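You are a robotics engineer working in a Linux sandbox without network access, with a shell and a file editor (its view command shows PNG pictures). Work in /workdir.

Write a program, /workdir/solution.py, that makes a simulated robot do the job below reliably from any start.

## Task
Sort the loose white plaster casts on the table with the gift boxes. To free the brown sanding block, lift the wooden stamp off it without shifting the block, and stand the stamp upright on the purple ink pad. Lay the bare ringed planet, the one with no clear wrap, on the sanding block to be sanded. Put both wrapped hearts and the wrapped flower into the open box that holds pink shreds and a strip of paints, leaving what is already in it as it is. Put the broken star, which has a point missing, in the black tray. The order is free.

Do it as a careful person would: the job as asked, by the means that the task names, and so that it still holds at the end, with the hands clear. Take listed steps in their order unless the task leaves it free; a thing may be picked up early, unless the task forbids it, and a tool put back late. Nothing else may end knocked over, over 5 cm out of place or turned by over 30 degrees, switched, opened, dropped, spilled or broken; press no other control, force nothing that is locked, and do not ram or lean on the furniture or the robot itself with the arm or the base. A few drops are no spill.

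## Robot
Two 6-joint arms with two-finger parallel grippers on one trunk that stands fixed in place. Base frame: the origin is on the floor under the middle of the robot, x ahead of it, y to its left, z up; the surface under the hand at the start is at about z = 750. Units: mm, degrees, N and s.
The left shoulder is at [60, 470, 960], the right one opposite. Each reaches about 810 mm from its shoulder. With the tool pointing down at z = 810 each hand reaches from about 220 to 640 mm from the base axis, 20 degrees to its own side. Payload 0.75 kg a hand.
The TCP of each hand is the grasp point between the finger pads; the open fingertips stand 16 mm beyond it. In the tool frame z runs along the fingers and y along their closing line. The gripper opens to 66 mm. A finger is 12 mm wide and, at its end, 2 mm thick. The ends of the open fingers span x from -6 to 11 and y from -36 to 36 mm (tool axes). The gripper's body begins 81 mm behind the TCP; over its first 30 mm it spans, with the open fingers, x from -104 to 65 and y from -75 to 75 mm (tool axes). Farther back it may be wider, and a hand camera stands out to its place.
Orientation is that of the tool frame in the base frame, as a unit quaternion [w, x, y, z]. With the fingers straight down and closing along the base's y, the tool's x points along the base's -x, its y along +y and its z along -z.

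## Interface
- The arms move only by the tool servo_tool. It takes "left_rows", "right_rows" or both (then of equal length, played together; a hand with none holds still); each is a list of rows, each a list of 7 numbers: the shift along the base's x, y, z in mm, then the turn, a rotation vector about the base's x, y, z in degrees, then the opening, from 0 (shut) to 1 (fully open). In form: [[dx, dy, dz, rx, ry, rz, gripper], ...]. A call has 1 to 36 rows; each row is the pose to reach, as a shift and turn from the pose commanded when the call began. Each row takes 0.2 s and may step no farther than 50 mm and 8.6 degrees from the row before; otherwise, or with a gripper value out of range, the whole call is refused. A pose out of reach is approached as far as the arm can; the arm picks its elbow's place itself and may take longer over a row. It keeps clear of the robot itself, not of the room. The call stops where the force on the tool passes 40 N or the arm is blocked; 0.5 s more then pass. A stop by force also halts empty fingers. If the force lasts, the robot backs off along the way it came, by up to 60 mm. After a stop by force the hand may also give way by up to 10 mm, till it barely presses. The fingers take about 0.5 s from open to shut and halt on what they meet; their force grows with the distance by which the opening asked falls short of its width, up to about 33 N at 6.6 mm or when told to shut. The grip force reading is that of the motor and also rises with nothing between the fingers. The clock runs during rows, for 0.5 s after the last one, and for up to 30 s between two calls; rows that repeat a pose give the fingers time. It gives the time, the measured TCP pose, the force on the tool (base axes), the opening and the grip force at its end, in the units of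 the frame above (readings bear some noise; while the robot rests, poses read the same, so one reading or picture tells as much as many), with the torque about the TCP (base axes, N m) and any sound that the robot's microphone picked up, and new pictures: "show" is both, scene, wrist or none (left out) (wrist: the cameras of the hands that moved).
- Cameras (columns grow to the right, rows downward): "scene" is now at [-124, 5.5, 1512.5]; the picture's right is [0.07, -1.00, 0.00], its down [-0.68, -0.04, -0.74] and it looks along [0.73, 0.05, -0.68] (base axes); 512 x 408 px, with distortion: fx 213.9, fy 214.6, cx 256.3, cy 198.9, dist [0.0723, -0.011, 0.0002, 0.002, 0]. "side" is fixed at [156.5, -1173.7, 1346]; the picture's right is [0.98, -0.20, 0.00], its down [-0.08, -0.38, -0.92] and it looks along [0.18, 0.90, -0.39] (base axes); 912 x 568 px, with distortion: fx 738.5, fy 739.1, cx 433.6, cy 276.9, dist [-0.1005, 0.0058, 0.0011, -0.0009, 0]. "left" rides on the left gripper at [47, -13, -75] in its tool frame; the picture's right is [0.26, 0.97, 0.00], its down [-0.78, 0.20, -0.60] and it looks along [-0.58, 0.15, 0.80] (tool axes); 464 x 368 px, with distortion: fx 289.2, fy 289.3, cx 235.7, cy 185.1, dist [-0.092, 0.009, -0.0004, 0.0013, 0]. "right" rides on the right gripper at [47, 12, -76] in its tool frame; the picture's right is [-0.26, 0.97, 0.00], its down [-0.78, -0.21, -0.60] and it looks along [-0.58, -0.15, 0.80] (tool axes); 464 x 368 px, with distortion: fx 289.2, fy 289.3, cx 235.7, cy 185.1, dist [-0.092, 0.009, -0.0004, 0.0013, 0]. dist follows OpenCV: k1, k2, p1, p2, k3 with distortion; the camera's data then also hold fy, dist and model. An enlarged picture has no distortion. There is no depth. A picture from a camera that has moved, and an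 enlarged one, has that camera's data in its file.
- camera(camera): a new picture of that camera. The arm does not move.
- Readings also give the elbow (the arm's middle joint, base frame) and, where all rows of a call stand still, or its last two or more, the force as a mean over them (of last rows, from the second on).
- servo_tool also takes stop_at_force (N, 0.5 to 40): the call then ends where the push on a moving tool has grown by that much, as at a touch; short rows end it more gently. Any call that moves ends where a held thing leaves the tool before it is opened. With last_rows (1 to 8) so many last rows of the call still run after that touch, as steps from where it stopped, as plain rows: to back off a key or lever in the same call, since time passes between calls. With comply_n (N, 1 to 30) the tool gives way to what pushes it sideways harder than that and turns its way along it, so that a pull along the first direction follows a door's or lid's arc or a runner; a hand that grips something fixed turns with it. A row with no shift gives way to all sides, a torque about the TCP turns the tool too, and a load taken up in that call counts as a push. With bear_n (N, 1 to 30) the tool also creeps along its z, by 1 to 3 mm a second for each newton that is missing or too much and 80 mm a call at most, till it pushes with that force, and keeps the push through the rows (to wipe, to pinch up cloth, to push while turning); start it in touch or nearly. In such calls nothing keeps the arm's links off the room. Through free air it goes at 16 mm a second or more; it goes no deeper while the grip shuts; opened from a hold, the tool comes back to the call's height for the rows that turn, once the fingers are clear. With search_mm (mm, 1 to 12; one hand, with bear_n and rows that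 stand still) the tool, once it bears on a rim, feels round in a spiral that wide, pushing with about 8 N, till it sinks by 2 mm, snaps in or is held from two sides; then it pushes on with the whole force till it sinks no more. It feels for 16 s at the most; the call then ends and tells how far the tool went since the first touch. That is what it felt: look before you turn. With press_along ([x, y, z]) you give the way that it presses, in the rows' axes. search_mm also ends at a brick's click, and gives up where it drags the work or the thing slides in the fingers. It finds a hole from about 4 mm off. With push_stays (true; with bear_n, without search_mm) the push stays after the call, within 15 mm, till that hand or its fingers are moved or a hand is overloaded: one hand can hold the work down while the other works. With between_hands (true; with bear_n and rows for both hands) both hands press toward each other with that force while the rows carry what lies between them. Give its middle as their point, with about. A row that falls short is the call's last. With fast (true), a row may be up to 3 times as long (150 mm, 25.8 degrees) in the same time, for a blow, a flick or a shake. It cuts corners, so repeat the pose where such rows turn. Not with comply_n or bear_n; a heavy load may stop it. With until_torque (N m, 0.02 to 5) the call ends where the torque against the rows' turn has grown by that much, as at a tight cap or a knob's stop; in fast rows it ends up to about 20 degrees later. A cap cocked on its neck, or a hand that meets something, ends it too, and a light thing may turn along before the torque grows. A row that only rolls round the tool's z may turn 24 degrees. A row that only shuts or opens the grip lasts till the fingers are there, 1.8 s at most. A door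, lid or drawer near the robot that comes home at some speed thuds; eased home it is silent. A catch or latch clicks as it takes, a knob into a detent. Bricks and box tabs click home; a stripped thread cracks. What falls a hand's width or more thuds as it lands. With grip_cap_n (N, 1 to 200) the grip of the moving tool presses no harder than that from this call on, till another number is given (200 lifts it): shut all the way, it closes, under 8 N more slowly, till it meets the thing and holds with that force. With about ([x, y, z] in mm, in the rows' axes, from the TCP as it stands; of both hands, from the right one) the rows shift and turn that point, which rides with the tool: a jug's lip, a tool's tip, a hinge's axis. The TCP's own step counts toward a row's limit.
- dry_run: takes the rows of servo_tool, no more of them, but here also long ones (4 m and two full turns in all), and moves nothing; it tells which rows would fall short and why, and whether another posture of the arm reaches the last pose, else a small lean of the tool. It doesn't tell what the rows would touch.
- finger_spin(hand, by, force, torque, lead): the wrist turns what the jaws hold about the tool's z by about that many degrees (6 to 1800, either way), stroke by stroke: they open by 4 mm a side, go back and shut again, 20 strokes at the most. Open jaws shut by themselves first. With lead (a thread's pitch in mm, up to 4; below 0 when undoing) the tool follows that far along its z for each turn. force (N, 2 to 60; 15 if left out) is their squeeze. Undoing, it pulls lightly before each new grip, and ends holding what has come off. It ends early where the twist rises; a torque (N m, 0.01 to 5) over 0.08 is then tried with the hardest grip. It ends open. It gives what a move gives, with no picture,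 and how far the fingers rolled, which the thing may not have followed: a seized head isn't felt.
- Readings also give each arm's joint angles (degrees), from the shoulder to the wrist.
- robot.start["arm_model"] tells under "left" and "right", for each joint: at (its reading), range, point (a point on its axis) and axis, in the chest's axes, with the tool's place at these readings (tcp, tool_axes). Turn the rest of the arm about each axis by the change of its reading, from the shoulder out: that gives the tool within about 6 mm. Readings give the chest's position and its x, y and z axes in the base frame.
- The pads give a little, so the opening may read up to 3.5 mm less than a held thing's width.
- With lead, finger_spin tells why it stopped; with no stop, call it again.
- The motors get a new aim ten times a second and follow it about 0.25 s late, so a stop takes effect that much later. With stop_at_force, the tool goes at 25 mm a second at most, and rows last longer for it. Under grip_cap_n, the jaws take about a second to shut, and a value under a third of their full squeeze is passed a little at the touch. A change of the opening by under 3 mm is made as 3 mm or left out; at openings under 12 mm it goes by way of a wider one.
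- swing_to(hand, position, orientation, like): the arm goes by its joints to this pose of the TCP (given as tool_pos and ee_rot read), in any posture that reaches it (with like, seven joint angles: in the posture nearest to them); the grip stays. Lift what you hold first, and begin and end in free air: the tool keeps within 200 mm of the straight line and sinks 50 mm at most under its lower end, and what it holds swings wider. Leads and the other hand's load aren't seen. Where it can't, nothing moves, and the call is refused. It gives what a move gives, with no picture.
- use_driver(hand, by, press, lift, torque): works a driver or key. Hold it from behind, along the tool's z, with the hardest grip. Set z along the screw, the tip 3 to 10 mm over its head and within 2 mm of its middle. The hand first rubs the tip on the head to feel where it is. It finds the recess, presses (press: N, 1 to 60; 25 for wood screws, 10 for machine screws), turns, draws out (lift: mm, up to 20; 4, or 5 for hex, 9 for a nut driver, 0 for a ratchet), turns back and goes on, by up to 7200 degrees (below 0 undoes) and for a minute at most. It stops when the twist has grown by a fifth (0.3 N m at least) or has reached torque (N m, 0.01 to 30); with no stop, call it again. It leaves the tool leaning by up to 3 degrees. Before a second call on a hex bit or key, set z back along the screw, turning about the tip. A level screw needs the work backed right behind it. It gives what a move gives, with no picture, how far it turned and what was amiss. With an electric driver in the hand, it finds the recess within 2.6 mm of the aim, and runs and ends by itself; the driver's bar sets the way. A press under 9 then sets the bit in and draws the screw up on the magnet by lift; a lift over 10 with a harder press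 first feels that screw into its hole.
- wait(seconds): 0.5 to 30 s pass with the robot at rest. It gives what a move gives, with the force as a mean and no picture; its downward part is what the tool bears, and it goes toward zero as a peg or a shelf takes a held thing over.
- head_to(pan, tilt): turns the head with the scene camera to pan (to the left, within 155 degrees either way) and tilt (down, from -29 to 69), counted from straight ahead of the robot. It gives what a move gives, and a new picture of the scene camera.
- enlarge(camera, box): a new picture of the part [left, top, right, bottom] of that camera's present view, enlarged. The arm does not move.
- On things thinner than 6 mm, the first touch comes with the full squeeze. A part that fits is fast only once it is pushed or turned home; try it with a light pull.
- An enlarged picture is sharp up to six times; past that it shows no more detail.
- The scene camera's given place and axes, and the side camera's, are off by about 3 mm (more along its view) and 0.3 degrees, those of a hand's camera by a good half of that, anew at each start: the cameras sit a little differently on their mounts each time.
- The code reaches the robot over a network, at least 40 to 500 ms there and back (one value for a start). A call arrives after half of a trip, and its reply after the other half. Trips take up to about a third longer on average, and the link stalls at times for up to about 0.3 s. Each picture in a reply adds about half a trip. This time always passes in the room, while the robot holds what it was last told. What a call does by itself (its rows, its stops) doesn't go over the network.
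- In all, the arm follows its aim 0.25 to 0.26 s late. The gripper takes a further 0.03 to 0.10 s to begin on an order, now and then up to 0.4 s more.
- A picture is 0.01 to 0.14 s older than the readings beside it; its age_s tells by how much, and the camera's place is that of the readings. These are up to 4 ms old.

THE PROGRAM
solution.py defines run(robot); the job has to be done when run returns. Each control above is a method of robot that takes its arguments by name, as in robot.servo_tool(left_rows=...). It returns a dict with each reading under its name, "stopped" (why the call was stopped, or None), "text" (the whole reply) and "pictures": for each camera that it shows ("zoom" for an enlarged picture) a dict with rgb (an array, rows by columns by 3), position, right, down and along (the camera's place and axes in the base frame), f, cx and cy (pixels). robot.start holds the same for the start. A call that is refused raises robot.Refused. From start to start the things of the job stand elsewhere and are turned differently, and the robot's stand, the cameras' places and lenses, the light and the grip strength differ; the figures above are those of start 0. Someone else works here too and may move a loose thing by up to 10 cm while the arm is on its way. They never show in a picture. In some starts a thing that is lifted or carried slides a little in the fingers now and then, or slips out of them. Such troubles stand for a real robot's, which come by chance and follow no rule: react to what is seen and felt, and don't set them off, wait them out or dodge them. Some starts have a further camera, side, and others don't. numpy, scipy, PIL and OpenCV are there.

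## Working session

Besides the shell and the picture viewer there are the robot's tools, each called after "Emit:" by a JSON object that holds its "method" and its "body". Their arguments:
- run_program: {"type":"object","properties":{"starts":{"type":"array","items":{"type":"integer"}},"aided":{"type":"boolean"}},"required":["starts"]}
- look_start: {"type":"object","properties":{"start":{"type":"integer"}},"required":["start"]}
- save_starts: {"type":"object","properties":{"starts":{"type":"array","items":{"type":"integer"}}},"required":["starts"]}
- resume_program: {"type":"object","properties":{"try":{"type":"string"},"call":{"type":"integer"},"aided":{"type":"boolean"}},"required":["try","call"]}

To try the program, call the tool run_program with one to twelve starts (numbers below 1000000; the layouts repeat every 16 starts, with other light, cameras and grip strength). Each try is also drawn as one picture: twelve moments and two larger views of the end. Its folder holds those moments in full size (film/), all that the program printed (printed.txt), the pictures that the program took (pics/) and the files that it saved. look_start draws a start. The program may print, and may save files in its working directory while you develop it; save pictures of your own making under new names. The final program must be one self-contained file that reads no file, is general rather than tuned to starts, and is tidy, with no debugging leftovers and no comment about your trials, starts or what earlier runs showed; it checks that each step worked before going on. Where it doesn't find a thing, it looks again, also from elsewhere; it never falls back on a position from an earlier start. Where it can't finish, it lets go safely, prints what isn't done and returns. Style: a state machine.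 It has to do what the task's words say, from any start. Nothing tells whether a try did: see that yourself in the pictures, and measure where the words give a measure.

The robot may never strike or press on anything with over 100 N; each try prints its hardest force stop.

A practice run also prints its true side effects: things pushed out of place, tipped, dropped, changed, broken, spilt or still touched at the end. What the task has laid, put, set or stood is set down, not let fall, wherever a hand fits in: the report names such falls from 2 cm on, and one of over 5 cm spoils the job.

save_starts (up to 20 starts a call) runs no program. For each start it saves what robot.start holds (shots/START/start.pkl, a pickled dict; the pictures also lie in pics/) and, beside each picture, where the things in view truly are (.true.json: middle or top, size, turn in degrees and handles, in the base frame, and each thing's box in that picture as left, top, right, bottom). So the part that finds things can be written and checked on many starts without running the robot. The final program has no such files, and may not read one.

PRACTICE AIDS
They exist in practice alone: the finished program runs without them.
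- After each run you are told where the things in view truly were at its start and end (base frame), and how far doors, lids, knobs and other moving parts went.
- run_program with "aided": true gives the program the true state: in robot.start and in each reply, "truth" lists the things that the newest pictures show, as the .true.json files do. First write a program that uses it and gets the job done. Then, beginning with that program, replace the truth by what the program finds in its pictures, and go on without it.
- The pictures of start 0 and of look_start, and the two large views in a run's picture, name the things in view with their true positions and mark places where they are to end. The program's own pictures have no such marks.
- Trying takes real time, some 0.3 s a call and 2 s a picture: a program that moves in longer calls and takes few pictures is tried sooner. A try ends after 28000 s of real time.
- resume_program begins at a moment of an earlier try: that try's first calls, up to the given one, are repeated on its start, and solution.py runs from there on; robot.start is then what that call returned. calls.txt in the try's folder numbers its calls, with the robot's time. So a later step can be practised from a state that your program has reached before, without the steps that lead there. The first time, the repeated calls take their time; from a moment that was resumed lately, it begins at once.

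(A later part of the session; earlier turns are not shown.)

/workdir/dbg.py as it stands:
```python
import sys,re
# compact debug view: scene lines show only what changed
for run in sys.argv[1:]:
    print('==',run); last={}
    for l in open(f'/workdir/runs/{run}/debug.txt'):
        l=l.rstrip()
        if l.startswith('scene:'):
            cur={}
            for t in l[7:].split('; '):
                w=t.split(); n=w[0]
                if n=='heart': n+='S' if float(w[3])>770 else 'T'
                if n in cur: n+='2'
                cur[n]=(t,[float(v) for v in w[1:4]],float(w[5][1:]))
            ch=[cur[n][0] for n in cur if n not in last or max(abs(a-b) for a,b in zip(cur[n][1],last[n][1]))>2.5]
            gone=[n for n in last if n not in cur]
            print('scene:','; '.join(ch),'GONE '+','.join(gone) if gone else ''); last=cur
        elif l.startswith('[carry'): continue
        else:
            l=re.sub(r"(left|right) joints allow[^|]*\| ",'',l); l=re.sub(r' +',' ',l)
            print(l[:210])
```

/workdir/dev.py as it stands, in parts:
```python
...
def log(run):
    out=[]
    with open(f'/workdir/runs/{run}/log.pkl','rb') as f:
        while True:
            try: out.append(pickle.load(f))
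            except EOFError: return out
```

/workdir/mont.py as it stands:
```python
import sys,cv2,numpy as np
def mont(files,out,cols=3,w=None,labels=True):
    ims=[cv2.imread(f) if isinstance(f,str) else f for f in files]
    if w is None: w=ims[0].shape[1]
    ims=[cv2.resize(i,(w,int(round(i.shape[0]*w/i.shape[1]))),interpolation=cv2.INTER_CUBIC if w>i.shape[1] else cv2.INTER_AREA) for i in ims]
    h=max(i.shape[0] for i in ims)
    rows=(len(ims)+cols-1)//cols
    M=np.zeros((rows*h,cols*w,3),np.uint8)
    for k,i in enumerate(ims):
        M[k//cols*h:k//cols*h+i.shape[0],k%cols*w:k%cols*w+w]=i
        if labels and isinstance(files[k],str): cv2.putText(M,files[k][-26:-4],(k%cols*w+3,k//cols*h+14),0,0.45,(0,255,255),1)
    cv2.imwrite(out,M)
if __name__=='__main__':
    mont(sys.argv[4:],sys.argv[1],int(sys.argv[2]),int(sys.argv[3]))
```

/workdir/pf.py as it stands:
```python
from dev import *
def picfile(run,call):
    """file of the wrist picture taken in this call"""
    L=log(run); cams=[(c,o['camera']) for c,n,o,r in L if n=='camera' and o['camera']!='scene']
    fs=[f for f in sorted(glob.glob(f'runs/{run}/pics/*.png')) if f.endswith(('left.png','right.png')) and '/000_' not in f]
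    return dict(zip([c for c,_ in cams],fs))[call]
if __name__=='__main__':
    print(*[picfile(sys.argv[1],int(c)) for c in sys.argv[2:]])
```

```bash
cd /workdir; python3 dbg.py 021_start110 | grep -v " cal " | cut -c1-230; ls runs/021_start110 runs/021_start110/film
```

```text
== 021_start110
scene: box 283 225 750 y2 s0.89; block 317 -123 750 y-90 s0.91; pad 313 -29 750 y0 s0.89; sponge 316 57 750 y-90 s0.80; tray 434 -274 750 y90 s0.70; stamp 317 -122 781 y-83 s0.69; star 291 -366 750 y-81 s0.86; flower 304 529 750 y
[choose call 36 t 69]
MOVE heart: left y-138 l-20 q5=69 room10 turn-20 up34 bk40 slot 63.0 cost33 to [266.3 287.2 790. ]
 look heart shift [-0.5 -0.5] turn -5 score 0.73 pics 5 call 39
 down miss [ 0.2 -1.3 2.1 -0.2 -0.3 -0.1] gap 65.9 f 6
 shut miss [ 0.5 -0.1 0.4 0.1 -0.3 -0.3] gap 54.6 f 7
 carried miss [ 0.6 0.6 -0.2 0. -0.2 -0.4] gap 54.6 f 4
 look open box shift [0.3 4.6] turn 0 score 1.00 pics 5 call 44
 feel 16.0/7 14.2/8 12.6/9 10.1/8 9.8/12 touch
 set miss [ 0.7 0.6 -0.2 -0.1 0.1 0.3] gap 54.6 f 12
 eased miss [ 0.5 0.4 1.1 -0.1 0.1 0.3] gap 54.6 f -12
scene:  GONE heartS
 gains {-63.0: 0.04, 63.0: 0.6, 0.0: -0.03}
[choose call 59 t 113]
MOVE stamp: right y-41 l8 q5=55 room10 turn80 up16 bk0 slot None cost6 to [312.2 -29.3 764.5]
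 look stamp shift [ 2.5 -2. ] turn -3 score 0.56 pics 6 call 62
 down miss [ 0.6 0.5 0.9 0. -0. 0.3] gap 60.1 f 6
 shut miss [ 0.5 -1.6 -2.1 -0.2 -0.1 -0. ] gap 25.0 f 2
 carried miss [-0.1 -0.1 0.3 -0.3 0.1 -0.1] gap 25.0 f 3
 look ink pad shift [-1. -0.5] turn 3 score 0.96 pics 7 call 67
 feel 17.3/5 15.5/6 13.2/5 11.5/6 8.9/5 6.9/6 5.7/7 5.5/7 5.1/8 4.5/10 4.2/12 touch
 set miss [ 0.7 3.9 -5.8 1.1 -0.5 -0.3] gap 25.0 f 12
 eased miss [ 0.6 3.5 -5.8 0.9 -0.4 -0.3] gap 24.6 f 4
scene: stamp 307 -27 764 y-7 s0.73 
[choose call 88 t 159]
MOVE broken star: right y99 l-12 q5=29 room21 turn-70 up34 bk0 slot None cost7 to [ 434. -274.2 754. ]
 look broken star shift [-0.5 -1. ] turn 1 score 0.83 pics 8 call 91
 feel 12.4/6 10.0/6 9.0/9 8.8/21 touch
 down miss [ 0.8 -0.4 -0.2 0.1 -0.3 -0.1] gap 63.2 f 21
 shut miss [ 0.4 -0.6 0.5 -0. -0.4 -0.1] gap 41.3 f -0
 carried miss [-1.4 0.2 -0.5 -0.2 0.1 0.2] gap 41.0 f 1
 look black tray shift [ 0.5 -1. ] turn -1 score 0.92 pics 9 call 100
 feel 17.4/6 15.2/4 13.3/4 10.9/5 10.1/8 9.8/12 touch
 set miss [-0.4 0.6 -0.2 0.3 -0.5 0.2] gap 41.0 f 12
 eased miss [ 0.9 1.8 3.4 0.6 -0.8 0.1] gap 41.0 f -7
scene: star 435 -272 754 y-154 s0.78 
[choose call 116 t 202]
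MOVE PRE planet: right y-85 l-24 q5=22 room4 turn0 PUSH slot None cost25 to [ 318. -235.5 750. ]
 look planet shift [1. 0.] turn 1 score 0.75 pics 10 call 119
 fork miss [-1.5 0.9 4.6 0.4 -0.2 0.4] gap 65.9 f 6
 pushed miss [ 0.6 1.3 2.9 0.5 -0.1 0.2] gap 53.8 f -10
scene: planet 321 -229 750 y-1 s0.86 
[choose call 132 t 233]
MOVE planet: right y179 l8 q5=40 room4 turn-110 up16 bk0 slot None cost12 to [ 315.3 -123.4 781. ]
 look planet shift [ 1.5 -0.5] turn 2 score 0.93 pics 11 call 135
 feel 13.6/6 11.1/6 9.2/6 7.7/12 touch
 down miss [-0.4 -0. -1.3 -0.2 -0.2 -0.1] gap 62.0 f 12
 shut miss [-0.5 -0.5 0.4 -0.3 -0.1 0. ] gap 44.9 f -0
 carried miss [ 0.6 0.2 0.1 -0.2 0.1 0.1] gap 44.9 f 1
 look sanding block shift [ 0. -1.5] turn 0 score 0.47 pics 12 call 145
 feel 18.2/6 15.8/5 13.9/6 12.4/6 9.9/8 9.5/10 9.6/12 touch
 set miss [ 1.6 1.1 -0.4 0.7 -0.1 -0. ] gap 44.9 f 12
 eased miss [ 0.8 0.1 1.4 0.3 -0.1 -0. ] gap 44.9 f -10
scene: planet 313 -121 781 y69 s0.85 
[choose call 162 t 286]
MOVE flower: left y77 l20 q5=27 room5 turn-90 up16 bk12 slot -63.0 cost42 to [270.6 164.3 790. ]
 look flower shift [ 1. -1.] turn -2 score 0.58 pics 6 call 165
 feel 11.9/6 11.0/12 touch
 down miss [-0.1 0.5 2. -0.2 -0.1 0.2] gap 65.1 f 12
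 shut miss [ 0.7 -0.1 2.8 -0.2 -0. 0.3] gap 53.4 f -3
 carried miss [-0.9 1. -1.4 -0.1 0. 0.1] gap 52.6 f 4
 look open box shift [0. 0.] turn 0 score 1.00 pics 6 call 174
 feel 15.9/6 14.1/6 12.5/6 10.4/7 9.2/5 6.7/6 4.8/8 4.5/11 4.3/15 touch
 set miss [ 0.6 -0.8 -5.7 -0.5 -0.1 0.2] gap 52.6 f 15
 eased miss [ 0.4 -0.7 -3.4 -0.5 0.1 0.3] gap 52.6 f -11
scene: box 275 13 750 y1 s0.77; block 327 -317 750 y-85 s0.90; pad 315 -230 750 y4 s0.65; sponge 312 -149 750 y-85 s0.73; tray 423 -296 750 y-90 s0.68; stamp 309 -224 764 y-5 s0.75; planet 324 -313 781 y74 s0.82; star 423 -291 754
 gains {-63.0: 0.07, 0.0: 0.04}
[choose call 194 t 338]
MOVE flower: left y-69 l8 q5=29 room-1 turn60 up34 bk12 slot -63.0 cost39 to [260.6 -47.4 790. ]
 look flower shift [1. 2.] turn -2 score 0.66 pics 7 call 197
 feel 13.1/6 10.9/6 9.2/8 9.1/15 touch
 down miss [-0. 0.4 0.1 -0.1 0.2 0.4] gap 65.5 f 15
 shut miss [ 0.1 -0.4 2.1 -0.1 0.2 0.2] gap 52.6 f -2
 carried miss [ 0.5 -0.1 0.2 -0. 0.2 0.2] gap 52.6 f 1
 look open box shift [0. 0.] turn 0 score 1.00 pics 7 call 206
 feel 21.2/9 18.9/7 17.5/8 14.2/7 12.3/10 12.3/10 11.3/11 11.2/11 10.3/12 touch
 set miss [ 0.2 -3.4 0.3 -1. -0.4 -0.3] gap 52.6 f 12
 eased miss [-0.2 -4.1 2.8 -0.9 -0.5 -0.3] gap 52.6 f -8
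scene: box 250 16 750 y-24 s0.67; block 326 -330 750 y-86 s0.70; pad 315 -241 750 y5 s0.53; sponge 314 -163 750 y-84 s0.78; stamp 308 -235 764 y-6 s0.69; planet 324 -324 781 y74 s0.82 GONE flower
 gains {-63.0: 0.05, 0.0: -0.14}
scene:  
 searched: | missing ['flower']
 searched: tray 303 409 750 y88 s0.42; heart 290 427 754 y122 s0.53 | missing ['flower']
 searched: | missing ['flower']
 searched: block 328 -330 750 y-86 s0.45; planet 325 -327 781 y74 s0.55 | missing ['flower']
 searched: block 328 -329 750 y-86 s1.04; tray 424 -297 750 y-90 s0.78; stamp 314 -234 750 y-7 s0.52; planet 325 -326 781 y74 s0.92; star 424 -291 754 y-153 s0.55 | missing ['flower']
 searched: block 328 -329 750 y-86 s0.85; pad 314 -242 750 y5 s0.54; sponge 315 -163 750 y-86 s0.86; tray 423 -297 750 y-90 s0.83; stamp 312 -239 764 y-2 s0.74; planet 324 -323 781 y73 s0.78; star 423 -291 754 
[choose call 250 t 461]
MOVE heart: left y-110 l0 q5=25 room12 turn-90 up70 bk0 slot -63.0 cost27 to [216.3 -35.2 790. ]
 look heart shift [1. 2.5] turn 1 score 0.84 pics 10 call 253
 feel 11.9/7 10.0/8 9.0/14 touch
 down miss [-0.1 0.3 -0. -0.3 0.2 0.1] gap 65.1 f 14
 shut miss [-1.8 1.1 0.7 0.1 0.4 0.4] gap 54.6 f 0
 !! call 260 time_s: 488.2 | heard: thud | stopped in row 34 (left hand): the held thing left the tool; the commanded pose is now the measured one stopped in row 34 (left hand): the held thing left the tool; th
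TROUBLE the left arm was stopped: stopped in row 34 (left hand): the held thing left the tool; the commanded pose is now the measured one call 260
[recover call 260 t 488]
scene:  GONE heartT
scene:  
 searched: | missing ['heart', 'flower']
 searched: tray 303 403 750 y89 s0.47 | missing ['heart', 'flower']
 searched: | missing ['heart', 'flower']
 searched: block 576 -667 750 y-90 s0.43; planet 329 -310 750 y80 s0.51 | missing ['heart', 'flower']
 searched: block 328 -329 750 y-86 s1.03; pad 301 -226 750 y95 s0.42; tray 424 -296 750 y-90 s0.78; stamp 312 -240 764 y-3 s0.58; planet 325 -325 781 y74 s0.91; star 425 -291 754 y-153 s0.54 | missing ['heart',
 searched: block 328 -329 750 y-86 s0.83; pad 314 -242 750 y5 s0.53; sponge 315 -163 750 y-86 s0.88; tray 423 -297 750 y-90 s0.84; stamp 311 -240 764 y-10 s0.75; star 424 -291 754 y-153 s0.77; planet 325 -324 7
[choose call 293 t 571]
[finish call 293 t 571]
runs/021_start110:
calls.txt
d01_scene.jpg
d02_look.jpg
d03_look.jpg
d05_scene.jpg
d06_look.jpg
d07_look.jpg
d09_scene.jpg
d10_look.jpg
d11_look.jpg
d13_scene.jpg
d14_look.jpg
d16_scene.jpg
d17_look.jpg
d18_look.jpg
d20_scene.jpg
d21_look.jpg
d22_look.jpg
d24_scene.jpg
d25_look.jpg
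d26_look.jpg
d28_scene.jpg
d30_scene.jpg
d31_search.jpg
d32_search.jpg
d33_search.jpg
d34_search.jpg
d35_search.jpg
d36_search.jpg
d37_look.jpg
d39_scene.jpg
d41_scene.jpg
d42_search.jpg
d43_search.jpg
d44_search.jpg
d45_search.jpg
d46_search.jpg
d47_search.jpg
debug.txt
film
film.png
log.pkl
pics
printed.txt
solution.py
survey00.pkl
survey04.pkl
survey08.pkl
survey12.pkl
survey15.pkl
survey19.pkl
survey23.pkl
survey27.pkl
survey29.pkl
survey38.pkl
survey40.pkl

runs/021_start110/film:
00_0s.png
01_40s.png
02_69s.png
03_113s.png
04_136s.png
05_190s.png
06_228s.png
07_301s.png
08_356s.png
09_474s.png
10_502s.png
11_571s.png
```

```bash
cd /workdir; cat > t41.py <<'E'
from dev import *
import numpy as np
np.set_printoptions(precision=1,suppress=True,linewidth=200)
run,a,b=sys.argv[1],int(sys.argv[2]),int(sys.argv[3])
for c,n,o,r in log(run):
    if a<=c<=b:
        s=[k[:-5] for k in o if k.endswith('_rows')]
        if not s: print(c,n,{k:v for k,v in o.items()}); continue
        s=s[0]; rows=np.array(o[s+'_rows'])
        print(c,s,len(rows),'t%.1f'%r['time_s'],'last',rows[-1],'->',r[s+'_tool_pos'],'F',r[s+'_force'],'gap',r[s+'_finger_gap'],'q',r[s+'_joint angles'],r.get('stopped') or '')
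E
python3 t41.py 021_start110 170 194; python3 mont.py v/a.png 2 700 runs/021_start110/d20_scene.jpg runs/021_start110/d24_scene.jpg; python3 -c "
import cv2;print(cv2.imread('/workdir/runs/021_start110/d20_scene.jpg').shape)"
```

```text
170 left 2 t306.1 last [0.  0.  1.5 0.  0.  0.  1. ] -> [300.0, 539.0, 770.9] F [-0.8, 1.3, -11.1] gap 65.5 q [-0.1, 13.1, 0.0, 146.1, -49.1, 27.0, 120.3] 
171 left 2 t307.4 last [0. 0. 0. 0. 0. 0. 0.] -> [301.3, 538.7, 771.9] F [1.0, 0.9, -3.4] gap 53.4 q [0.1, 12.9, 0.0, 146.1, -49.4, 27.1, 120.7] 
172 left 36 t315.2 last [ -42.8 -318.2   46.4   -0.6    2.2  -77.     0. ] -> [263.7, 228.6, 822.6] F [-4.7, 11.3, 3.2] gap 52.6 q [60.7, 8.1, 0.0, 134.0, -31.7, 34.5, 85.2] 
173 left 7 t317.2 last [  9.4 -46.2   0.2  -0.3   0.3 -11.4   0. ] -> [271.4, 181.0, 820.9] F [-6.1, 9.1, 4.0] gap 52.6 q [62.1, 12.9, 0.0, 126.8, -28.3, 33.0, 71.5] 
174 camera {'camera': 'left'}
175 left 5 t319.0 last [ -1.4   4.7 -11.6   0.6   0.    0.2   0. ] -> [271.9, 181.6, 812.4] F [0.2, -0.2, 6.2] gap 52.6 q [62.1, 14.3, 0.0, 127.0, -29.7, 31.9, 73.1] 
176 left 2 t319.9 last [ 0.  0. -2.  0.  0.  0.  0.] -> [272.0, 181.7, 810.6] F [-0.9, -0.3, 6.0] gap 52.6 q [62.1, 14.6, 0.0, 127.0, -29.9, 31.7, 73.4] 
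177 left 2 t320.9 last [ 0.  0. -2.  0.  0.  0.  0.] -> [271.9, 181.5, 809.0] F [-0.3, 0.6, 5.6] gap 52.6 q [62.1, 14.9, 0.0, 127.0, -30.2, 31.4, 73.7] 
178 left 2 t321.9 last [ 0.  0. -2.  0.  0.  0.  0.] -> [272.3, 181.2, 806.9] F [-0.6, 0.3, 6.9] gap 52.6 q [62.1, 15.3, 0.0, 127.0, -30.5, 31.0, 74.0] 
179 left 2 t322.9 last [ 0.  0. -2.  0.  0.  0.  0.] -> [272.5, 180.4, 805.7] F [-0.2, -1.8, 5.4] gap 52.6 q [62.1, 15.5, 0.0, 127.0, -30.9, 30.6, 74.6] 
180 left 2 t323.9 last [ 0.  0. -2.  0.  0.  0.  0.] -> [272.4, 180.7, 803.2] F [-0.7, -0.1, 6.4] gap 52.6 q [62.1, 15.9, 0.0, 127.1, -31.1, 30.4, 74.9] 
181 left 2 t324.8 last [ 0.  0. -2.  0.  0.  0.  0.] -> [272.6, 180.8, 801.4] F [-1.7, 1.0, 8.3] gap 52.6 q [62.1, 16.2, 0.0, 127.1, -31.6, 30.0, 75.4] 
182 left 2 t325.8 last [ 0.  0. -2.  0.  0.  0.  0.] -> [273.0, 180.6, 801.1] F [-2.8, 1.2, 10.6] gap 52.6 q [62.0, 16.3, 0.0, 127.1, -31.8, 29.9, 75.5] 
183 left 2 t326.8 last [ 0.  0. -2.  0.  0.  0.  0.] -> [273.9, 179.6, 800.8] F [-1.6, 1.0, 14.9] gap 52.6 q [62.0, 16.3, 0.0, 127.2, -32.5, 29.4, 76.4] 
184 camera {'camera': 'left'}
185 left 2 t327.9 last [ 4.6 -7.8 19.2 -2.1 -1.2  0.2  0. ] -> [273.6, 179.7, 801.1] F [-0.8, 0.9, -11.2] gap 52.6 q [62.0, 16.4, 0.0, 127.0, -31.7, 29.8, 75.6] 
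186 left 2 t328.9 last [0.  0.  1.5 0.  0.  0.  0. ] -> [273.5, 179.6, 803.1] F [0.0, -0.2, -11.3] gap 52.6 q [62.0, 16.0, 0.0, 126.9, -31.4, 30.1, 75.3] 
187 left 2 t331.4 last [0.  0.  0.  0.  0.  0.  0.9] -> [273.8, 179.9, 803.2] F [2.0, -4.5, 0.1] gap 58.9 q [61.9, 16.0, 0.0, 127.0, -31.4, 30.1, 75.4] 
188 left 9 t333.8 last [-17.9   7.4  42.7   0.5   1.1  -0.2   0.9] -> [259.7, 181.9, 850.2] F [6.1, -9.2, -8.4] gap 58.9 q [63.8, 7.5, 0.0, 126.9, -24.9, 38.2, 69.5] 
189 left 19 t338.2 last [ 27.3 340.  228.3  -0.3  19.2   9.7   0.9] -> [288.5, 519.1, 1080.9] F [2.6, -0.9, -7.9] gap 58.9 q [-14.0, -22.0, 0.0, 108.2, 2.2, 96.2, -16.7] 
190 camera {'camera': 'scene'}
191 enlarge {'camera': 'scene', 'box': [54, 165, 152, 243]}
192 enlarge {'camera': 'scene', 'box': [147, 165, 245, 243]}
193 enlarge {'camera': 'scene', 'box': [241, 165, 339, 243]}
194 enlarge {'camera': 'scene', 'box': [334, 165, 432, 243]}
(500, 1400, 3)
```

View /workdir/runs/021_start110/film.png

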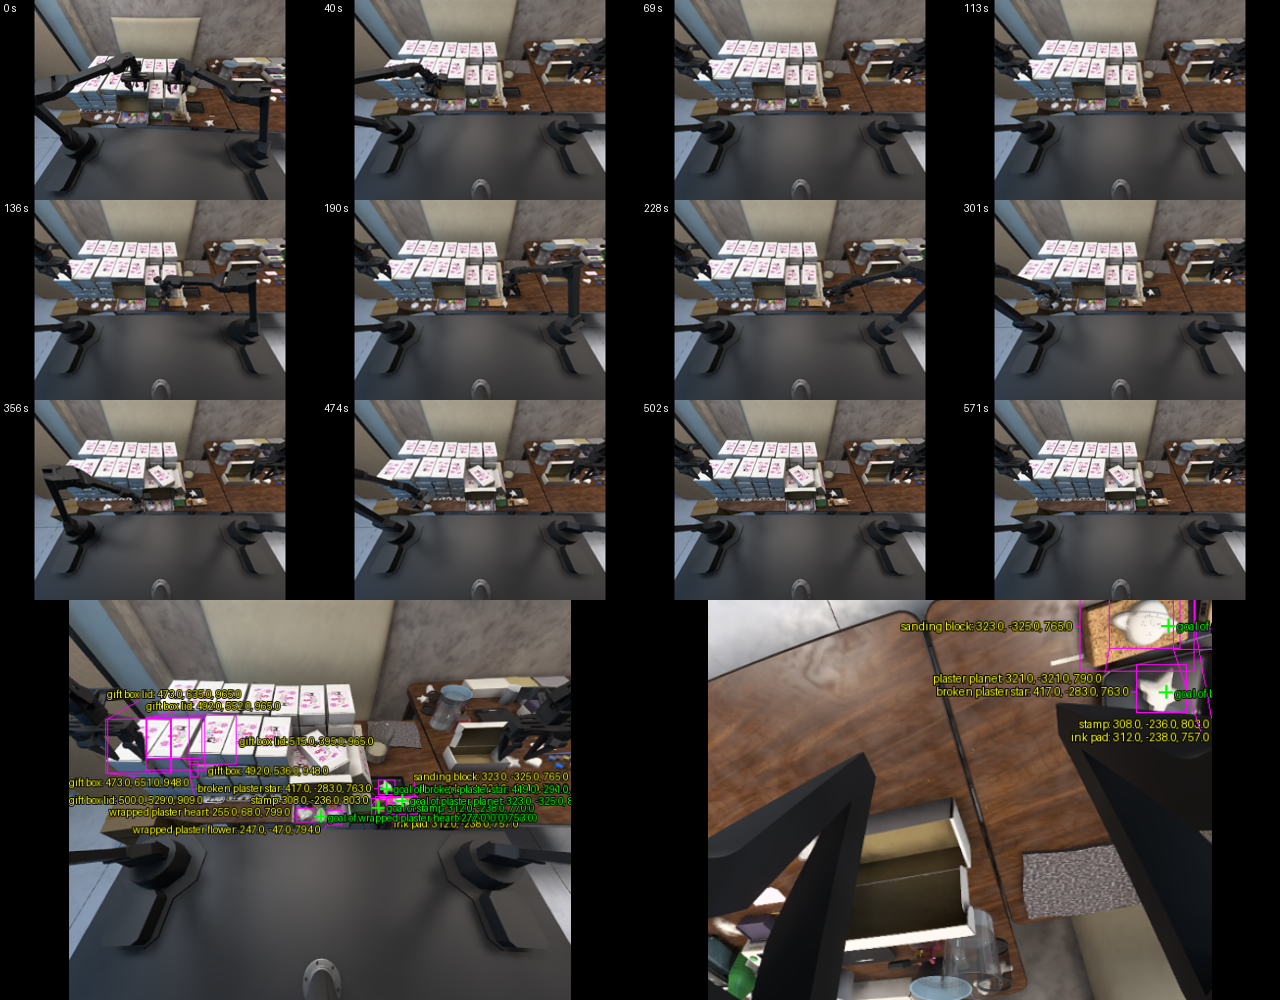

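```bash
cd /workdir; cat t15.py; cat t19.py; grep -h "^MOVE" runs/018_*/debug.txt runs/021_*/debug.txt | grep -E "heart|flower" | sed 's/ to \[.*//' | sort -k2,2 | awk '{print}' | head -90
```

```text
from t5 import *
load('h','z',g=globals())
def scene_from(run,k=-1):
    v=view_of(globals(),sorted(glob.glob(f'runs/{run}/survey*.pkl'))[k]); v=replace(v,rgb=balanced(v.rgb)); return read_scene(Chart.of(v,*WORK_AREA,TABLE_Z+10),None,WANTED,[])
if __name__=='__main__':
    arms=[mkarm('left'),mkarm('right')]
    sc=scene_from('009_start0'); th=sc.one(PLANET)
    print(th.pose.at,th.pose.yaw,sc.one(BLOCK).pose.at)
    for f in PLANET.forks: print([ (round(m.room),round(m.cost)) for m in grasps(arms,th,[f],sc)[:4]])
    print(desc(plan_push(arms,th,sc)))
    sc=scene_from('009_start1'); th=sc.one(HEART); print(th.pose.at,th.pose.yaw)
    G=grasps(arms,th,HEART.grips,sc); print([(m.arm.side,round(m.room),round(m.cost)) for m in G[:20]])
    for m in G[:12]: print(desc(with_goal(m,goals_at(sc.one(BOX),th,[0.0]),sc)))
# offline: whole job planned on truth scenes with noise
from t15 import *
rng=np.random.default_rng(int(os.environ.get('SEED',0)))
def noisy(t):
    if t.kind in (BOX,): return t
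    return replace(t,pose=t.pose.nudged(np.r_[rng.normal(0,1.2,2),0,0,0,rng.normal(0,2.5)]))
for s in map(int,sys.argv[1:]):
    sc=scene_of(s); sc.things=[noisy(t) for t in sc.things]
    r=R(); r.start={}
    for side,y in (('left',520),('right',-520)): r.start.update({side+'_ee_rot':[0,0,1,0],side+'_tool_pos':[290,y,1080],side+'_finger_gap':66,side+'_force':[0,0,0]})
    job=Job(r); job.scene=sc; job.searches=9; o=[]; t0=time.time(); debug_move=lambda j:None
    while job.choose()==job.approach:
        m=job.move; o.append('%s%s %s'%('' if m.target else 'PRE ',m.thing.kind.name[-5:],desc(m)))
        if m.goal.slot is not None: job.boxed[m.goal.slot]=m.thing.kind; job.scene.things.remove(m.thing)
        else: job.scene=job.scene.replaced(m.thing,replace(m.thing,pose=m.goal.pose))
    print(s,'%.0fs'%(time.time()-t0),'LEFT',[t.kind.name for t,_ in job.errands()],'\n   '+'\n   '.join(x for x in o if os.environ.get('ALL') or 'PRE' in x or float(x.split('cost')[1])>28),flush=True)
MOVE PRE flower: left y-60 l36 q5=26 room17 turn0 up16 bk0 slot None cost24
MOVE PRE flower: left y137 l-28 q5=35 room16 turn-30 up16 bk0 slot None cost23
MOVE PRE heart: left y-106 l20 q5=31 room9 turn0 PUSH slot None cost61
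MOVE PRE heart: left y-39 l32 q5=22 room7 turn0 up16 bk0 slot None cost39
MOVE PRE heart: left y-44 l40 q5=21 room22 turn0 up16 bk0 slot None cost31
MOVE PRE heart: left y-44 l40 q5=21 room26 turn0 up16 bk0 slot None cost30
MOVE PRE heart: left y-47 l32 q5=22 room1 turn-30 up16 bk0 slot None cost47
MOVE PRE heart: left y-48 l36 q5=24 room17 turn0 up16 bk0 slot None cost30
MOVE PRE heart: left y-49 l36 q5=24 room15 turn-30 up16 bk0 slot None cost35
MOVE PRE heart: left y-81 l24 q5=22 room3 turn0 PUSH slot None cost76
MOVE PRE heart: left y-82 l40 q5=36 room4 turn0 PUSH slot None cost75
MOVE PRE heart: left y120 l-32 q5=23 room14 turn0 up16 bk0 slot None cost33
MOVE PRE heart: left y125 l-20 q5=20 room7 turn-30 up16 bk0 slot None cost30
MOVE PRE heart: left y128 l-12 q5=13 room-0 turn-30 up24 bk0 slot None cost54
MOVE PRE heart: left y128 l-12 q5=13 room-0 turn-30 up24 bk0 slot None cost54
MOVE PRE heart: left y136 l-36 q5=24 room24 turn0 up16 bk0 slot None cost26
MOVE PRE heart: left y136 l-36 q5=25 room23 turn0 up16 bk0 slot None cost25
MOVE PRE heart: left y62 l-24 q5=40 room0 turn30 up16 bk0 slot None cost55
MOVE flower: left y-103 l-24 q5=41 room20 turn-90 up24 bk0 slot -63.0 cost20
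MOVE flower: left y-104 l-24 q5=40 room19 turn-60 up24 bk0 slot 63.0 cost18
MOVE flower: left y-118 l-16 q5=26 room10 turn-40 up24 bk0 slot 63.0 cost17
MOVE flower: left y-123 l-24 q5=36 room20 turn-40 up24 bk0 slot 63.0 cost18
MOVE flower: left y-127 l-16 q5=21 room9 turn-40 up24 bk0 slot 63.0 cost26
MOVE flower: left y-133 l-8 q5=21 room9 turn-70 up24 bk24 slot -63.0 cost25
MOVE flower: left y-143 l-16 q5=13 room12 turn-50 up24 bk12 slot -63.0 cost34
MOVE flower: left y-148 l-4 q5=31 room18 turn-10 up24 bk24 slot 63.0 cost18
MOVE flower: left y-149 l-20 q5=27 room26 turn-20 up24 bk0 slot 63.0 cost18
MOVE flower: left y-153 l-12 q5=11 room7 turn-40 up24 bk12 slot -63.0 cost38
MOVE flower: left y-153 l-12 q5=11 room7 turn-40 up24 bk12 slot -63.0 cost38
MOVE flower: left y-153 l-12 q5=11 room7 turn-40 up24 bk12 slot -63.0 cost38
MOVE flower: left y-153 l-12 q5=11 room7 turn-40 up24 bk12 slot -63.0 cost39
MOVE flower: left y-153 l-12 q5=29 room10 turn-10 up24 bk12 slot 63.0 cost20
MOVE flower: left y-153 l-8 q5=18 room15 turn-50 up24 bk24 slot -63.0 cost27
MOVE flower: left y-158 l-12 q5=24 room10 turn0 up24 bk12 slot 63.0 cost21
MOVE flower: left y-158 l-12 q5=24 room11 turn0 up24 bk12 slot 63.0 cost21
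MOVE flower: left y-171 l0 q5=32 room11 turn-10 up24 bk24 slot 63.0 cost17
MOVE flower: left y-54 l20 q5=17 room12 turn70 up24 bk12 slot 63.0 cost26
MOVE flower: left y-69 l8 q5=29 room-1 turn60 up34 bk12 slot -63.0 cost39
MOVE flower: left y-83 l-8 q5=32 room9 turn-70 up24 bk12 slot 63.0 cost17
MOVE flower: left y42 l20 q5=30 room13 turn-50 up24 bk12 slot -63.0 cost22
MOVE flower: left y58 l20 q5=37 room23 turn-40 up24 bk0 slot 63.0 cost17
MOVE flower: left y69 l12 q5=33 room9 turn-60 up34 bk0 slot 63.0 cost16
MOVE flower: left y77 l20 q5=27 room5 turn-90 up16 bk12 slot -63.0 cost42
MOVE heart: left y-102 l8 q5=29 room8 turn110 up24 bk24 slot 0.0 cost20
MOVE heart: left y-110 l0 q5=25 room12 turn-90 up70 bk0 slot -63.0 cost27
MOVE heart: left y-129 l4 q5=28 room7 turn-40 up24 bk40 slot 0.0 cost20
MOVE heart: left y-133 l-8 q5=31 room14 turn-20 up24 bk24 slot 0.0 cost25
MOVE heart: left y-134 l-8 q5=29 room8 turn-20 up24 bk24 slot 0.0 cost26
MOVE heart: left y-137 l-8 q5=36 room15 turn-60 up24 bk24 slot 0.0 cost16
MOVE heart: left y-137 l-8 q5=36 room15 turn-60 up24 bk24 slot 0.0 cost16
MOVE heart: left y-138 l-20 q5=69 room10 turn-20 up34 bk40 slot 63.0 cost33
MOVE heart: left y-138 l-20 q5=71 room10 turn-20 up34 bk40 slot 63.0 cost33
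MOVE heart: left y-138 l-20 q5=81 room10 turn-20 up34 bk40 slot 63.0 cost33
MOVE heart: left y-138 l-20 q5=81 room10 turn-20 up34 bk40 slot 63.0 cost33
MOVE heart: left y-140 l-4 q5=22 room17 turn-60 up24 bk24 slot 0.0 cost30
MOVE heart: left y-141 l0 q5=41 room12 turn-50 up24 bk24 slot 0.0 cost17
MOVE heart: left y-142 l-16 q5=76 room9 turn-10 up34 bk40 slot 63.0 cost32
MOVE heart: left y-143 l-16 q5=29 room32 turn-10 up24 bk12 slot 0.0 cost24
MOVE heart: left y-160 l-4 q5=22 room15 turn0 up24 bk24 slot 0.0 cost18
MOVE heart: left y-163 l0 q5=28 room9 turn-40 up24 bk40 slot -63.0 cost30
MOVE heart: left y-169 l-4 q5=37 room11 turn-30 up24 bk24 slot 0.0 cost16
MOVE heart: left y-39 l20 q5=12 room4 turn30 up24 bk0 slot 0.0 cost32
MOVE heart: left y145 l-4 q5=24 room10 turn-30 up24 bk24 slot 0.0 cost39
MOVE heart: left y149 l-4 q5=34 room10 turn60 up24 bk24 slot 0.0 cost26
MOVE heart: left y156 l-8 q5=17 room11 turn0 up24 bk40 slot -63.0 cost35
MOVE heart: left y177 l4 q5=33 room55 turn-30 up24 bk0 slot 0.0 cost13
MOVE heart: left y3 l28 q5=18 room7 turn20 up24 bk24 slot 0.0 cost37
MOVE heart: left y41 l16 q5=31 room13 turn-70 up24 bk12 slot 0.0 cost24
MOVE heart: left y53 l24 q5=27 room13 turn-30 up24 bk24 slot 0.0 cost31
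MOVE heart: left y85 l8 q5=31 room16 turn-90 up48 bk24 slot 0.0 cost19
MOVE heart: right y-130 l-24 q5=29 room8 turn0 up34 bk24 slot -63.0 cost41
MOVE heart: right y-132 l-24 q5=24 room9 turn-70 up34 bk24 slot -63.0 cost42
MOVE heart: right y-135 l-20 q5=24 room9 turn-20 up34 bk40 slot 63.0 cost36
MOVE heart: right y-136 l-20 q5=24 room10 turn-20 up34 bk40 slot 63.0 cost35
MOVE heart: right y-136 l-20 q5=27 room10 turn-80 up24 bk24 slot -63.0 cost42
MOVE heart: right y-140 l-16 q5=33 room9 turn-80 up34 bk40 slot -63.0 cost42
MOVE heart: right y-140 l-16 q5=35 room9 turn-80 up34 bk40 slot -63.0 cost41
MOVE heart: right y-147 l-24 q5=29 room10 turn-50 up34 bk40 slot -63.0 cost45
MOVE heart: right y40 l24 q5=34 room8 turn10 up34 bk24 slot -63.0 cost42
MOVE heart: right y41 l24 q5=19 room7 turn-20 up34 bk40 slot 63.0 cost41
MOVE heart: right y41 l24 q5=23 room7 turn-80 up34 bk24 slot -63.0 cost44
MOVE heart: right y41 l24 q5=23 room7 turn-80 up34 bk24 slot -63.0 cost44
MOVE heart: right y43 l28 q5=16 room10 turn-80 up34 bk24 slot -63.0 cost45
MOVE heart: right y47 l28 q5=24 room10 turn-70 up34 bk24 slot -63.0 cost41
MOVE heart: right y50 l28 q5=28 room10 turn0 up24 bk12 slot -63.0 cost40
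MOVE heart: right y50 l28 q5=29 room10 turn0 up34 bk24 slot -63.0 cost40
MOVE heart: right y51 l28 q5=17 room10 turn0 up24 bk12 slot -63.0 cost47
```

```bash
cd /workdir; python3 mont.py v/a.png 3 464 $(python3 pf.py 021_start110 165 174 184); echo ok
```

```text
ok
```

View /workdir/v/a.png

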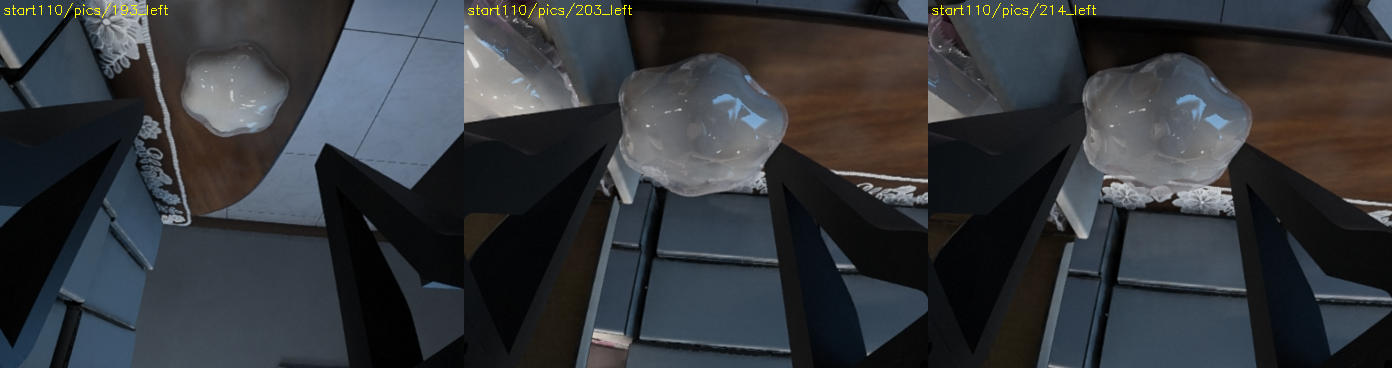

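```bash
cd /workdir; python3 dbg.py 021_start117 | grep -v " cal " | cut -c1-200 | grep -v searched; grep -c "left the tool" runs/018_*/debug.txt runs/021_*/debug.txt
```

```text
== 021_start117
scene: box 286 79 750 y1 s0.91; block 319 -271 750 y90 s0.89; pad 314 -177 750 y0 s0.89; sponge 318 -91 750 y-90 s0.79; tray 435 -423 750 y90 s0.65; stamp 318 -270 781 y-86 s0.56; star 285 -474 750 y3
[choose call 36 t 72]
MOVE heart: right y-136 l-20 q5=24 room10 turn-20 up34 bk40 slot 63.0 cost35 to [270.1 141.3 790. ]
 look heart shift [-1. -1.5] turn -1 score 0.74 pics 6 call 40
 down miss [ 0.8 -0.8 1.8 0.4 -0.1 0.1] gap 65.9 f 7
 shut miss [ 2.1 0.3 1.9 0.3 -0.3 -0.3] gap 54.4 f 6
 !! call 44 time_s: 96.8 | stopped in row 15 (right hand): the held thing left the tool; the commanded pose is now the measured one stopped in row 15 (right hand): the held thing left the tool; the co
TROUBLE the right arm was stopped: stopped in row 15 (right hand): the held thing left the tool; the commanded pose is now the measured one call 44
[recover call 44 t 97]
scene: heart 305 -51 782 y-33 s0.62 
 gains {-63.0: -0.0, 63.0: 0.05, 0.0: -0.02}
[choose call 52 t 109]
MOVE stamp: right y-41 l8 q5=47 room11 turn80 up16 bk0 slot None cost5 to [ 314.2 -177.4 764.5]
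 look stamp shift [-0.5 -1.5] turn -6 score 0.56 pics 7 call 55
 down miss [-0.1 0.3 -0.3 -0. 0.2 0.1] gap 59.5 f 6
 shut miss [ 0.6 -1.6 -1.4 -0.1 0.1 -0.3] gap 24.6 f 7
 carried miss [-1.5 1.2 -1.3 -0.2 0.3 0.3] gap 25.3 f 4
 look ink pad shift [0. 0.] turn 2 score 0.94 pics 7 call 60
 feel 16.0/5 14.2/4 12.1/7 11.8/9 11.7/11 touch
 set miss [ 0.9 0.9 1.7 0.1 -0.4 -0. ] gap 25.3 f 11
 eased miss [ 1. 1. 1.7 0.1 -0.4 -0. ] gap 25.3 f 8
scene: stamp 311 -174 764 y-8 s0.71 
[choose call 75 t 153]
MOVE broken star: right y33 l-8 q5=33 room45 turn-10 up34 bk0 slot None cost5 to [ 435.4 -422.8 754. ]
 look broken star shift [ 0.5 -1. ] turn 0 score 0.85 pics 8 call 78
 feel 11.1/6 9.8/14 touch
 down miss [-1.6 0.9 0.8 0. 0.1 -0.3] gap 62.4 f 14
 shut miss [-2.5 0.8 1.6 -0.1 0.2 -0.3] gap 41.6 f -1
 carried miss [-2.2 1. -1.4 0.3 0.1 -0.1] gap 41.6 f 2
 look black tray shift [ 1. -1.] turn 0 score 0.85 pics 9 call 85
 feel 16.6/5 14.8/5 12.4/5 12.1/10 12.2/15 touch
 set miss [ 0.2 -0.6 2.2 0.2 -0.4 -0.1] gap 41.6 f 15
 eased miss [-0.6 -0.8 4.8 0. -0.1 -0.1] gap 41.3 f -9
scene: star 437 -424 754 y20 s0.77 
[choose call 101 t 196]
MOVE PRE planet: right y93 l20 q5=30 room8 turn0 PUSH slot None cost22 to [ 318.9 -385. 750. ]
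 look planet shift [-0.5 0. ] turn 7 score 0.62 pics 10 call 104
 fork miss [ 0. 0.6 2.2 -0. -0.1 -0. ] gap 65.9 f 5
 pushed miss [ 0.5 0.6 4. 0.1 -0.4 0.3] gap 54.1 f -8
scene: planet 319 -385 750 y6 s0.85 
[choose call 117 t 232]
MOVE planet: right y-8 l-4 q5=33 room9 turn-120 up16 bk0 slot None cost6 to [ 317.2 -272. 781. ]
 look planet shift [ 0. -0.5] turn -1 score 0.93 pics 11 call 120
 feel 12.3/7 10.1/6 9.2/8 9.1/18 touch
 down miss [-0. -1.3 0.1 0.3 -0.2 0.1] gap 62.1 f 18
 shut miss [-0.8 -1.2 1.1 0.3 0.1 -0.1] gap 44.2 f -2
 carried miss [ 0. -1.8 0.4 -0. -0.2 0.3] gap 44.2 f 1
 look sanding block shift [ 2. -3.] turn -1 score 0.83 pics 11 call 130
 feel 17.6/6 16.3/6 12.9/5 11.6/6 11.1/10 10.8/14 touch
 set miss [ 1.9 0.3 0.8 0.4 -0.3 -0.1] gap 44.2 f 14
 eased miss [ 1.4 0.2 2.9 0.2 -0.2 -0.1] gap 44.2 f -8
scene: planet 318 -274 781 y66 s0.73 
[choose call 146 t 284]
MOVE flower: left y-104 l-24 q5=40 room19 turn-60 up24 bk0 slot 63.0 cost18 to [270.1 138.3 790. ]
 look flower shift [ 0. -0.5] turn 3 score 0.64 pics 5 call 149
 feel 12.1/6 10.1/7 9.7/17 touch
 down miss [-0.1 1.3 0.7 0.3 -0.1 0.3] gap 65.0 f 17
 shut miss [-1.9 2.8 0.8 0.8 0.4 0.3] gap 52.8 f -4
 carried miss [-0.9 0. -1.7 0.2 0.2 0.1] gap 52.8 f 2
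 look open box shift [1.3 1.7] turn 0 score 1.00 pics 5 call 158
 feel 17.2/6 15.0/6 12.2/6 10.8/8 10.6/10 10.3/12 touch
 set miss [ 1.8 0.2 0.3 -0.2 -0.3 0.1] gap 52.8 f 12
 eased miss [ 0.7 1.6 2.9 0.2 -0.1 0. ] gap 52.8 f -9
scene:  GONE flower
 gains {-63.0: 0.02, 63.0: 0.53, 0.0: 0.01}
[choose call 176 t 346]
MOVE PRE heart: left y-49 l36 q5=24 room15 turn-30 up16 bk0 slot None cost35 to [301.4 296. 750. ]
 look heart shift [0. 1.] turn 5 score 0.70 pics 6 call 179
 feel 12.9/8 10.8/9 9.7/10 9.4/21 touch
 down miss [ 0.9 -0.8 0.4 -0.3 -0.2 -0.1] gap 65.3 f 21
 shut miss [ 0.8 -1.3 2.8 -0.5 -0.1 -0.8] gap 54.7 f -2
 carried miss [-0.3 1.9 -0.7 0.1 0.1 -0.1] gap 54.7 f 6
 feel 16.4/7 14.5/7 13.0/6 12.7/10 12.4/16 touch
 set miss [ 1.9 -1.5 2.4 -0.4 -0.2 0.1] gap 54.7 f 16
 eased miss [ 0.7 -0.6 4.9 -0.2 -0.4 0. ] gap 54.7 f -13
scene: heart 302 296 750 y-36 s0.68 
[choose call 203 t 403]
MOVE heart: left y-163 l0 q5=28 room9 turn-40 up24 bk40 slot -63.0 cost30 to [272.8 15.4 790. ]
 look heart shift [1.5 1. ] turn -2 score 0.74 pics 7 call 206
 feel 12.3/7 9.8/6 8.8/6 8.5/16 touch
 down miss [ 0.8 0.2 -0.5 0.1 -0. -0. ] gap 64.6 f 16
 shut miss [-0.1 1.9 0.6 0.5 0.2 -0.1] gap 54.7 f -3
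 !! call 214 time_s: 435.4 | stopped in row 10 (left hand): the held thing left the tool; the commanded pose is now the measured one stopped in row 10 (left hand): the held thing left the tool; the co
TROUBLE the left arm was stopped: stopped in row 10 (left hand): the held thing left the tool; the commanded pose is now the measured one call 214
[recover call 214 t 435]
scene: heart 310 316 750 y-77 s0.73 
[choose call 222 t 447]
MOVE heart: left y156 l-8 q5=17 room11 turn0 up24 bk40 slot -63.0 cost35 to [272.9 12.4 790. ]
 look heart shift [0. 0.5] turn 0 score 0.70 pics 8 call 226
 feel 13.0/6 11.0/8 8.9/8 8.7/16 touch
 down miss [-1.3 0. -0.3 0. -0.4 -0.5] gap 65.3 f 16
 shut miss [ 0. 0.7 1.7 -0. -0.6 -0.1] gap 54.7 f -5
 carried miss [-0.6 0.3 0.9 -0.1 0. 0.2] gap 54.7 f 1
 look open box shift [ 1.4 -0.5] turn 0 score 1.00 pics 8 call 236
 feel 16.3/5 14.5/4 13.6/7 11.7/6 9.9/7 9.7/8 9.5/11 9.5/11 touch
 set miss [ 0.6 -1. -0.5 -0.6 -0.5 0.1] gap 54.7 f 11
 eased miss [ 0.4 -0.8 2.4 -0.6 -0.5 0.1] gap 54.7 f -7
scene: heart 308 -44 782 y-163 s0.55 GONE heartT
 gains {-63.0: 0.51, 0.0: 0.02}
[choose call 255 t 514]
[finish call 255 t 514]
runs/018_start100/debug.txt:0
runs/018_start101/debug.txt:0
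runs/018_start102/debug.txt:0
runs/018_start103/debug.txt:2
runs/018_start104/debug.txt:0
runs/018_start105/debug.txt:0
runs/018_start106/debug.txt:0
runs/018_start107/debug.txt:0
runs/021_start108/debug.txt:0
runs/021_start109/debug.txt:2
runs/021_start110/debug.txt:2
runs/021_start111/debug.txt:0
runs/021_start112/debug.txt:2
runs/021_start113/debug.txt:0
runs/021_start114/debug.txt:3
runs/021_start115/debug.txt:0
runs/021_start116/debug.txt:2
runs/021_start117/debug.txt:4
runs/021_start118/debug.txt:0
runs/021_start119/debug.txt:0
```

```bash
cd /workdir; for f in runs/0*/debug.txt; do grep -B6 "TROUBLE.*left the tool\|TROUBLE.*slipped" $f | grep -E "^MOVE|shut|TROUBLE" | sed "s|^|$(echo $f | cut -d/ -f2) |" | cut -c1-150; done
```

```text
009_start0 MOVE heart: left y145 l-8 q5=20 room12 turn-20 up100 bk0 slot 63.0 cost41 to [319.3 291.5 790. ]
009_start0   shut miss [ 1.   1.9  1.5 -0.  -0.2  0.3] gap 54.5
009_start0 TROUBLE the left arm was stopped: stopped in row 7 (left hand): the held thing left the tool; the commanded pose is now the measured one ca
009_start2 MOVE heart: right y-132 l-24 q5=30 room11 turn0 up24 bk24 slot -63.0 cost34 to [314.9 118.8 790. ]
009_start2   shut miss [ 1.4  0.6  0.4  0.1 -0.  -0.3] gap 54.2
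009_start2 TROUBLE the right arm was stopped: stopped in row 5 (right hand): the held thing left the tool; the commanded pose is now the measured one 
010_start4 MOVE planet: right y169 l12 q5=52 room6 turn-100 up16 bk0 slot None cost8 to [ 402.2 -269.1  781. ]
010_start4   shut miss [ 1.8  1.   0.2  0.4 -0.3 -0.1] gap 42.2
010_start4 TROUBLE the right arm was stopped: stopped in row 12 (right hand): the held thing left the tool; the commanded pose is now the measured one
010_start5 MOVE broken star: right y33 l-8 q5=32 room36 turn0 up34 bk0 slot None cost5 to [ 422.7 -410.   754. ]
010_start5   shut miss [-1.  -0.7 -0.8 -0.1 -0.1  0.1] gap 40.4
010_start5 TROUBLE the right arm was stopped: stopped in row 4 (right hand): the held thing left the tool; the commanded pose is now the measured one 
010_start5 MOVE broken star: right y32 l-8 q5=33 room34 turn0 up34 bk0 slot None cost5 to [ 422.7 -410.   754. ]
010_start5   shut miss [-0.1  0.5  0.5 -0.2 -0.   0. ] gap 38.9
010_start5 TROUBLE the right arm was stopped: stopped in row 4 (right hand): the held thing left the tool; the commanded pose is now the measured one 
010_start5 MOVE broken star: right y31 l-8 q5=33 room37 turn0 up34 bk0 slot None cost5 to [ 422.7 -410.   754. ]
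010_start5   shut miss [-1.1 -0.8 -1.4 -0.3  0.1 -0.3] gap 40.9
010_start5 TROUBLE the right arm was stopped: stopped in row 3 (right hand): the held thing left the tool; the commanded pose is now the measured one 
010_start5 MOVE broken star: right y31 l-8 q5=33 room36 turn0 up34 bk0 slot None cost5 to [ 422.7 -410.   754. ]
010_start5   shut miss [-0.7  0.5 -1.1  0.1  0.1 -0. ] gap 40.8
010_start5 TROUBLE the right arm was stopped: stopped in row 3 (right hand): the held thing left the tool; the commanded pose is now the measured one 
010_start5 MOVE broken star: right y28 l-8 q5=33 room34 turn0 up34 bk0 slot None cost5 to [ 422.7 -410.   754. ]
010_start5   shut miss [ 0.4  0.1  0.2 -0.2 -0.2  0. ] gap 38.9
010_start5 TROUBLE the right arm was stopped: stopped in row 5 (right hand): the held thing left the tool; the commanded pose is now the measured one 
010_start5 MOVE heart: left y-165 l0 q5=28 room10 turn-40 up24 bk40 slot -63.0 cost29 to [264.3  19.1 790. ]
010_start5   shut miss [ 0.9  1.2  0.2 -0.  -0.3 -0.1] gap 54.9
010_start5 TROUBLE the left arm was stopped: stopped in row 8 (left hand): the held thing left the tool; the commanded pose is now the measured one ca
010_start7 MOVE heart: right y-138 l-20 q5=28 room9 turn-80 up24 bk24 slot -63.0 cost38 to [361.   15.2 790. ]
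010_start7   shut miss [ 0.5 -0.3  0.3  0.3  0.  -0.1] gap 54.7
010_start7 TROUBLE the right arm was stopped: stopped in row 5 (right hand): the held thing left the tool; the commanded pose is now the measured one 
018_start103   shut miss [ 0.2 -0.1  2.   0.5  0.2  0. ] gap 51.5 f -2
018_start103 TROUBLE the left arm was stopped: stopped in row 11 (left hand): the held thing left the tool; the commanded pose is now the measured one
021_start109 MOVE flower: left y69 l12 q5=33 room9 turn-60 up34 bk0 slot 63.0 cost16 to [368.6 244.9 790. ]
021_start109   shut miss [-0.4  0.2  0.4 -0.3 -0.1  0.4] gap 52.9 f -2
021_start109 TROUBLE the left arm was stopped: stopped in row 6 (left hand): the held thing left the tool; the commanded pose is now the measured one 
021_start110 MOVE heart: left y-110 l0 q5=25 room12 turn-90 up70 bk0 slot -63.0 cost27 to [216.3 -35.2 790. ]
021_start110   shut miss [-1.8  1.1  0.7  0.1  0.4  0.4] gap 54.6 f 0
021_start110 TROUBLE the left arm was stopped: stopped in row 34 (left hand): the held thing left the tool; the commanded pose is now the measured one
021_start112 MOVE flower: left y-143 l-16 q5=13 room12 turn-50 up24 bk12 slot -63.0 cost34 to [323.7 164.9 790. ]
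021_start112   shut miss [ 1.9  2.   1.8  0.1 -0.2  0.6] gap 52.8 f -2
021_start112 TROUBLE the left arm was stopped: stopped in row 7 (left hand): the held thing left the tool; the commanded pose is now the measured one 
021_start116 MOVE heart: right y41 l24 q5=23 room7 turn-80 up34 bk24 slot -63.0 cost44 to [367.1  16.2 790. ]
021_start116   shut miss [ 0.6  2.5  2.1  0.2 -0.2 -0.2] gap 54.8 f 4
021_start116 TROUBLE the right arm was stopped: stopped in row 6 (right hand): the held thing left the tool; the commanded pose is now the measured on
021_start117 MOVE heart: right y-136 l-20 q5=24 room10 turn-20 up34 bk40 slot 63.0 cost35 to [270.1 141.3 790. ]
021_start117   shut miss [ 2.1  0.3  1.9  0.3 -0.3 -0.3] gap 54.4 f 6
021_start117 TROUBLE the right arm was stopped: stopped in row 15 (right hand): the held thing left the tool; the commanded pose is now the measured o
021_start117 MOVE heart: left y-163 l0 q5=28 room9 turn-40 up24 bk40 slot -63.0 cost30 to [272.8  15.4 790. ]
021_start117   shut miss [-0.1  1.9  0.6  0.5  0.2 -0.1] gap 54.7 f -3
021_start117 TROUBLE the left arm was stopped: stopped in row 10 (left hand): the held thing left the tool; the commanded pose is now the measured one
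```

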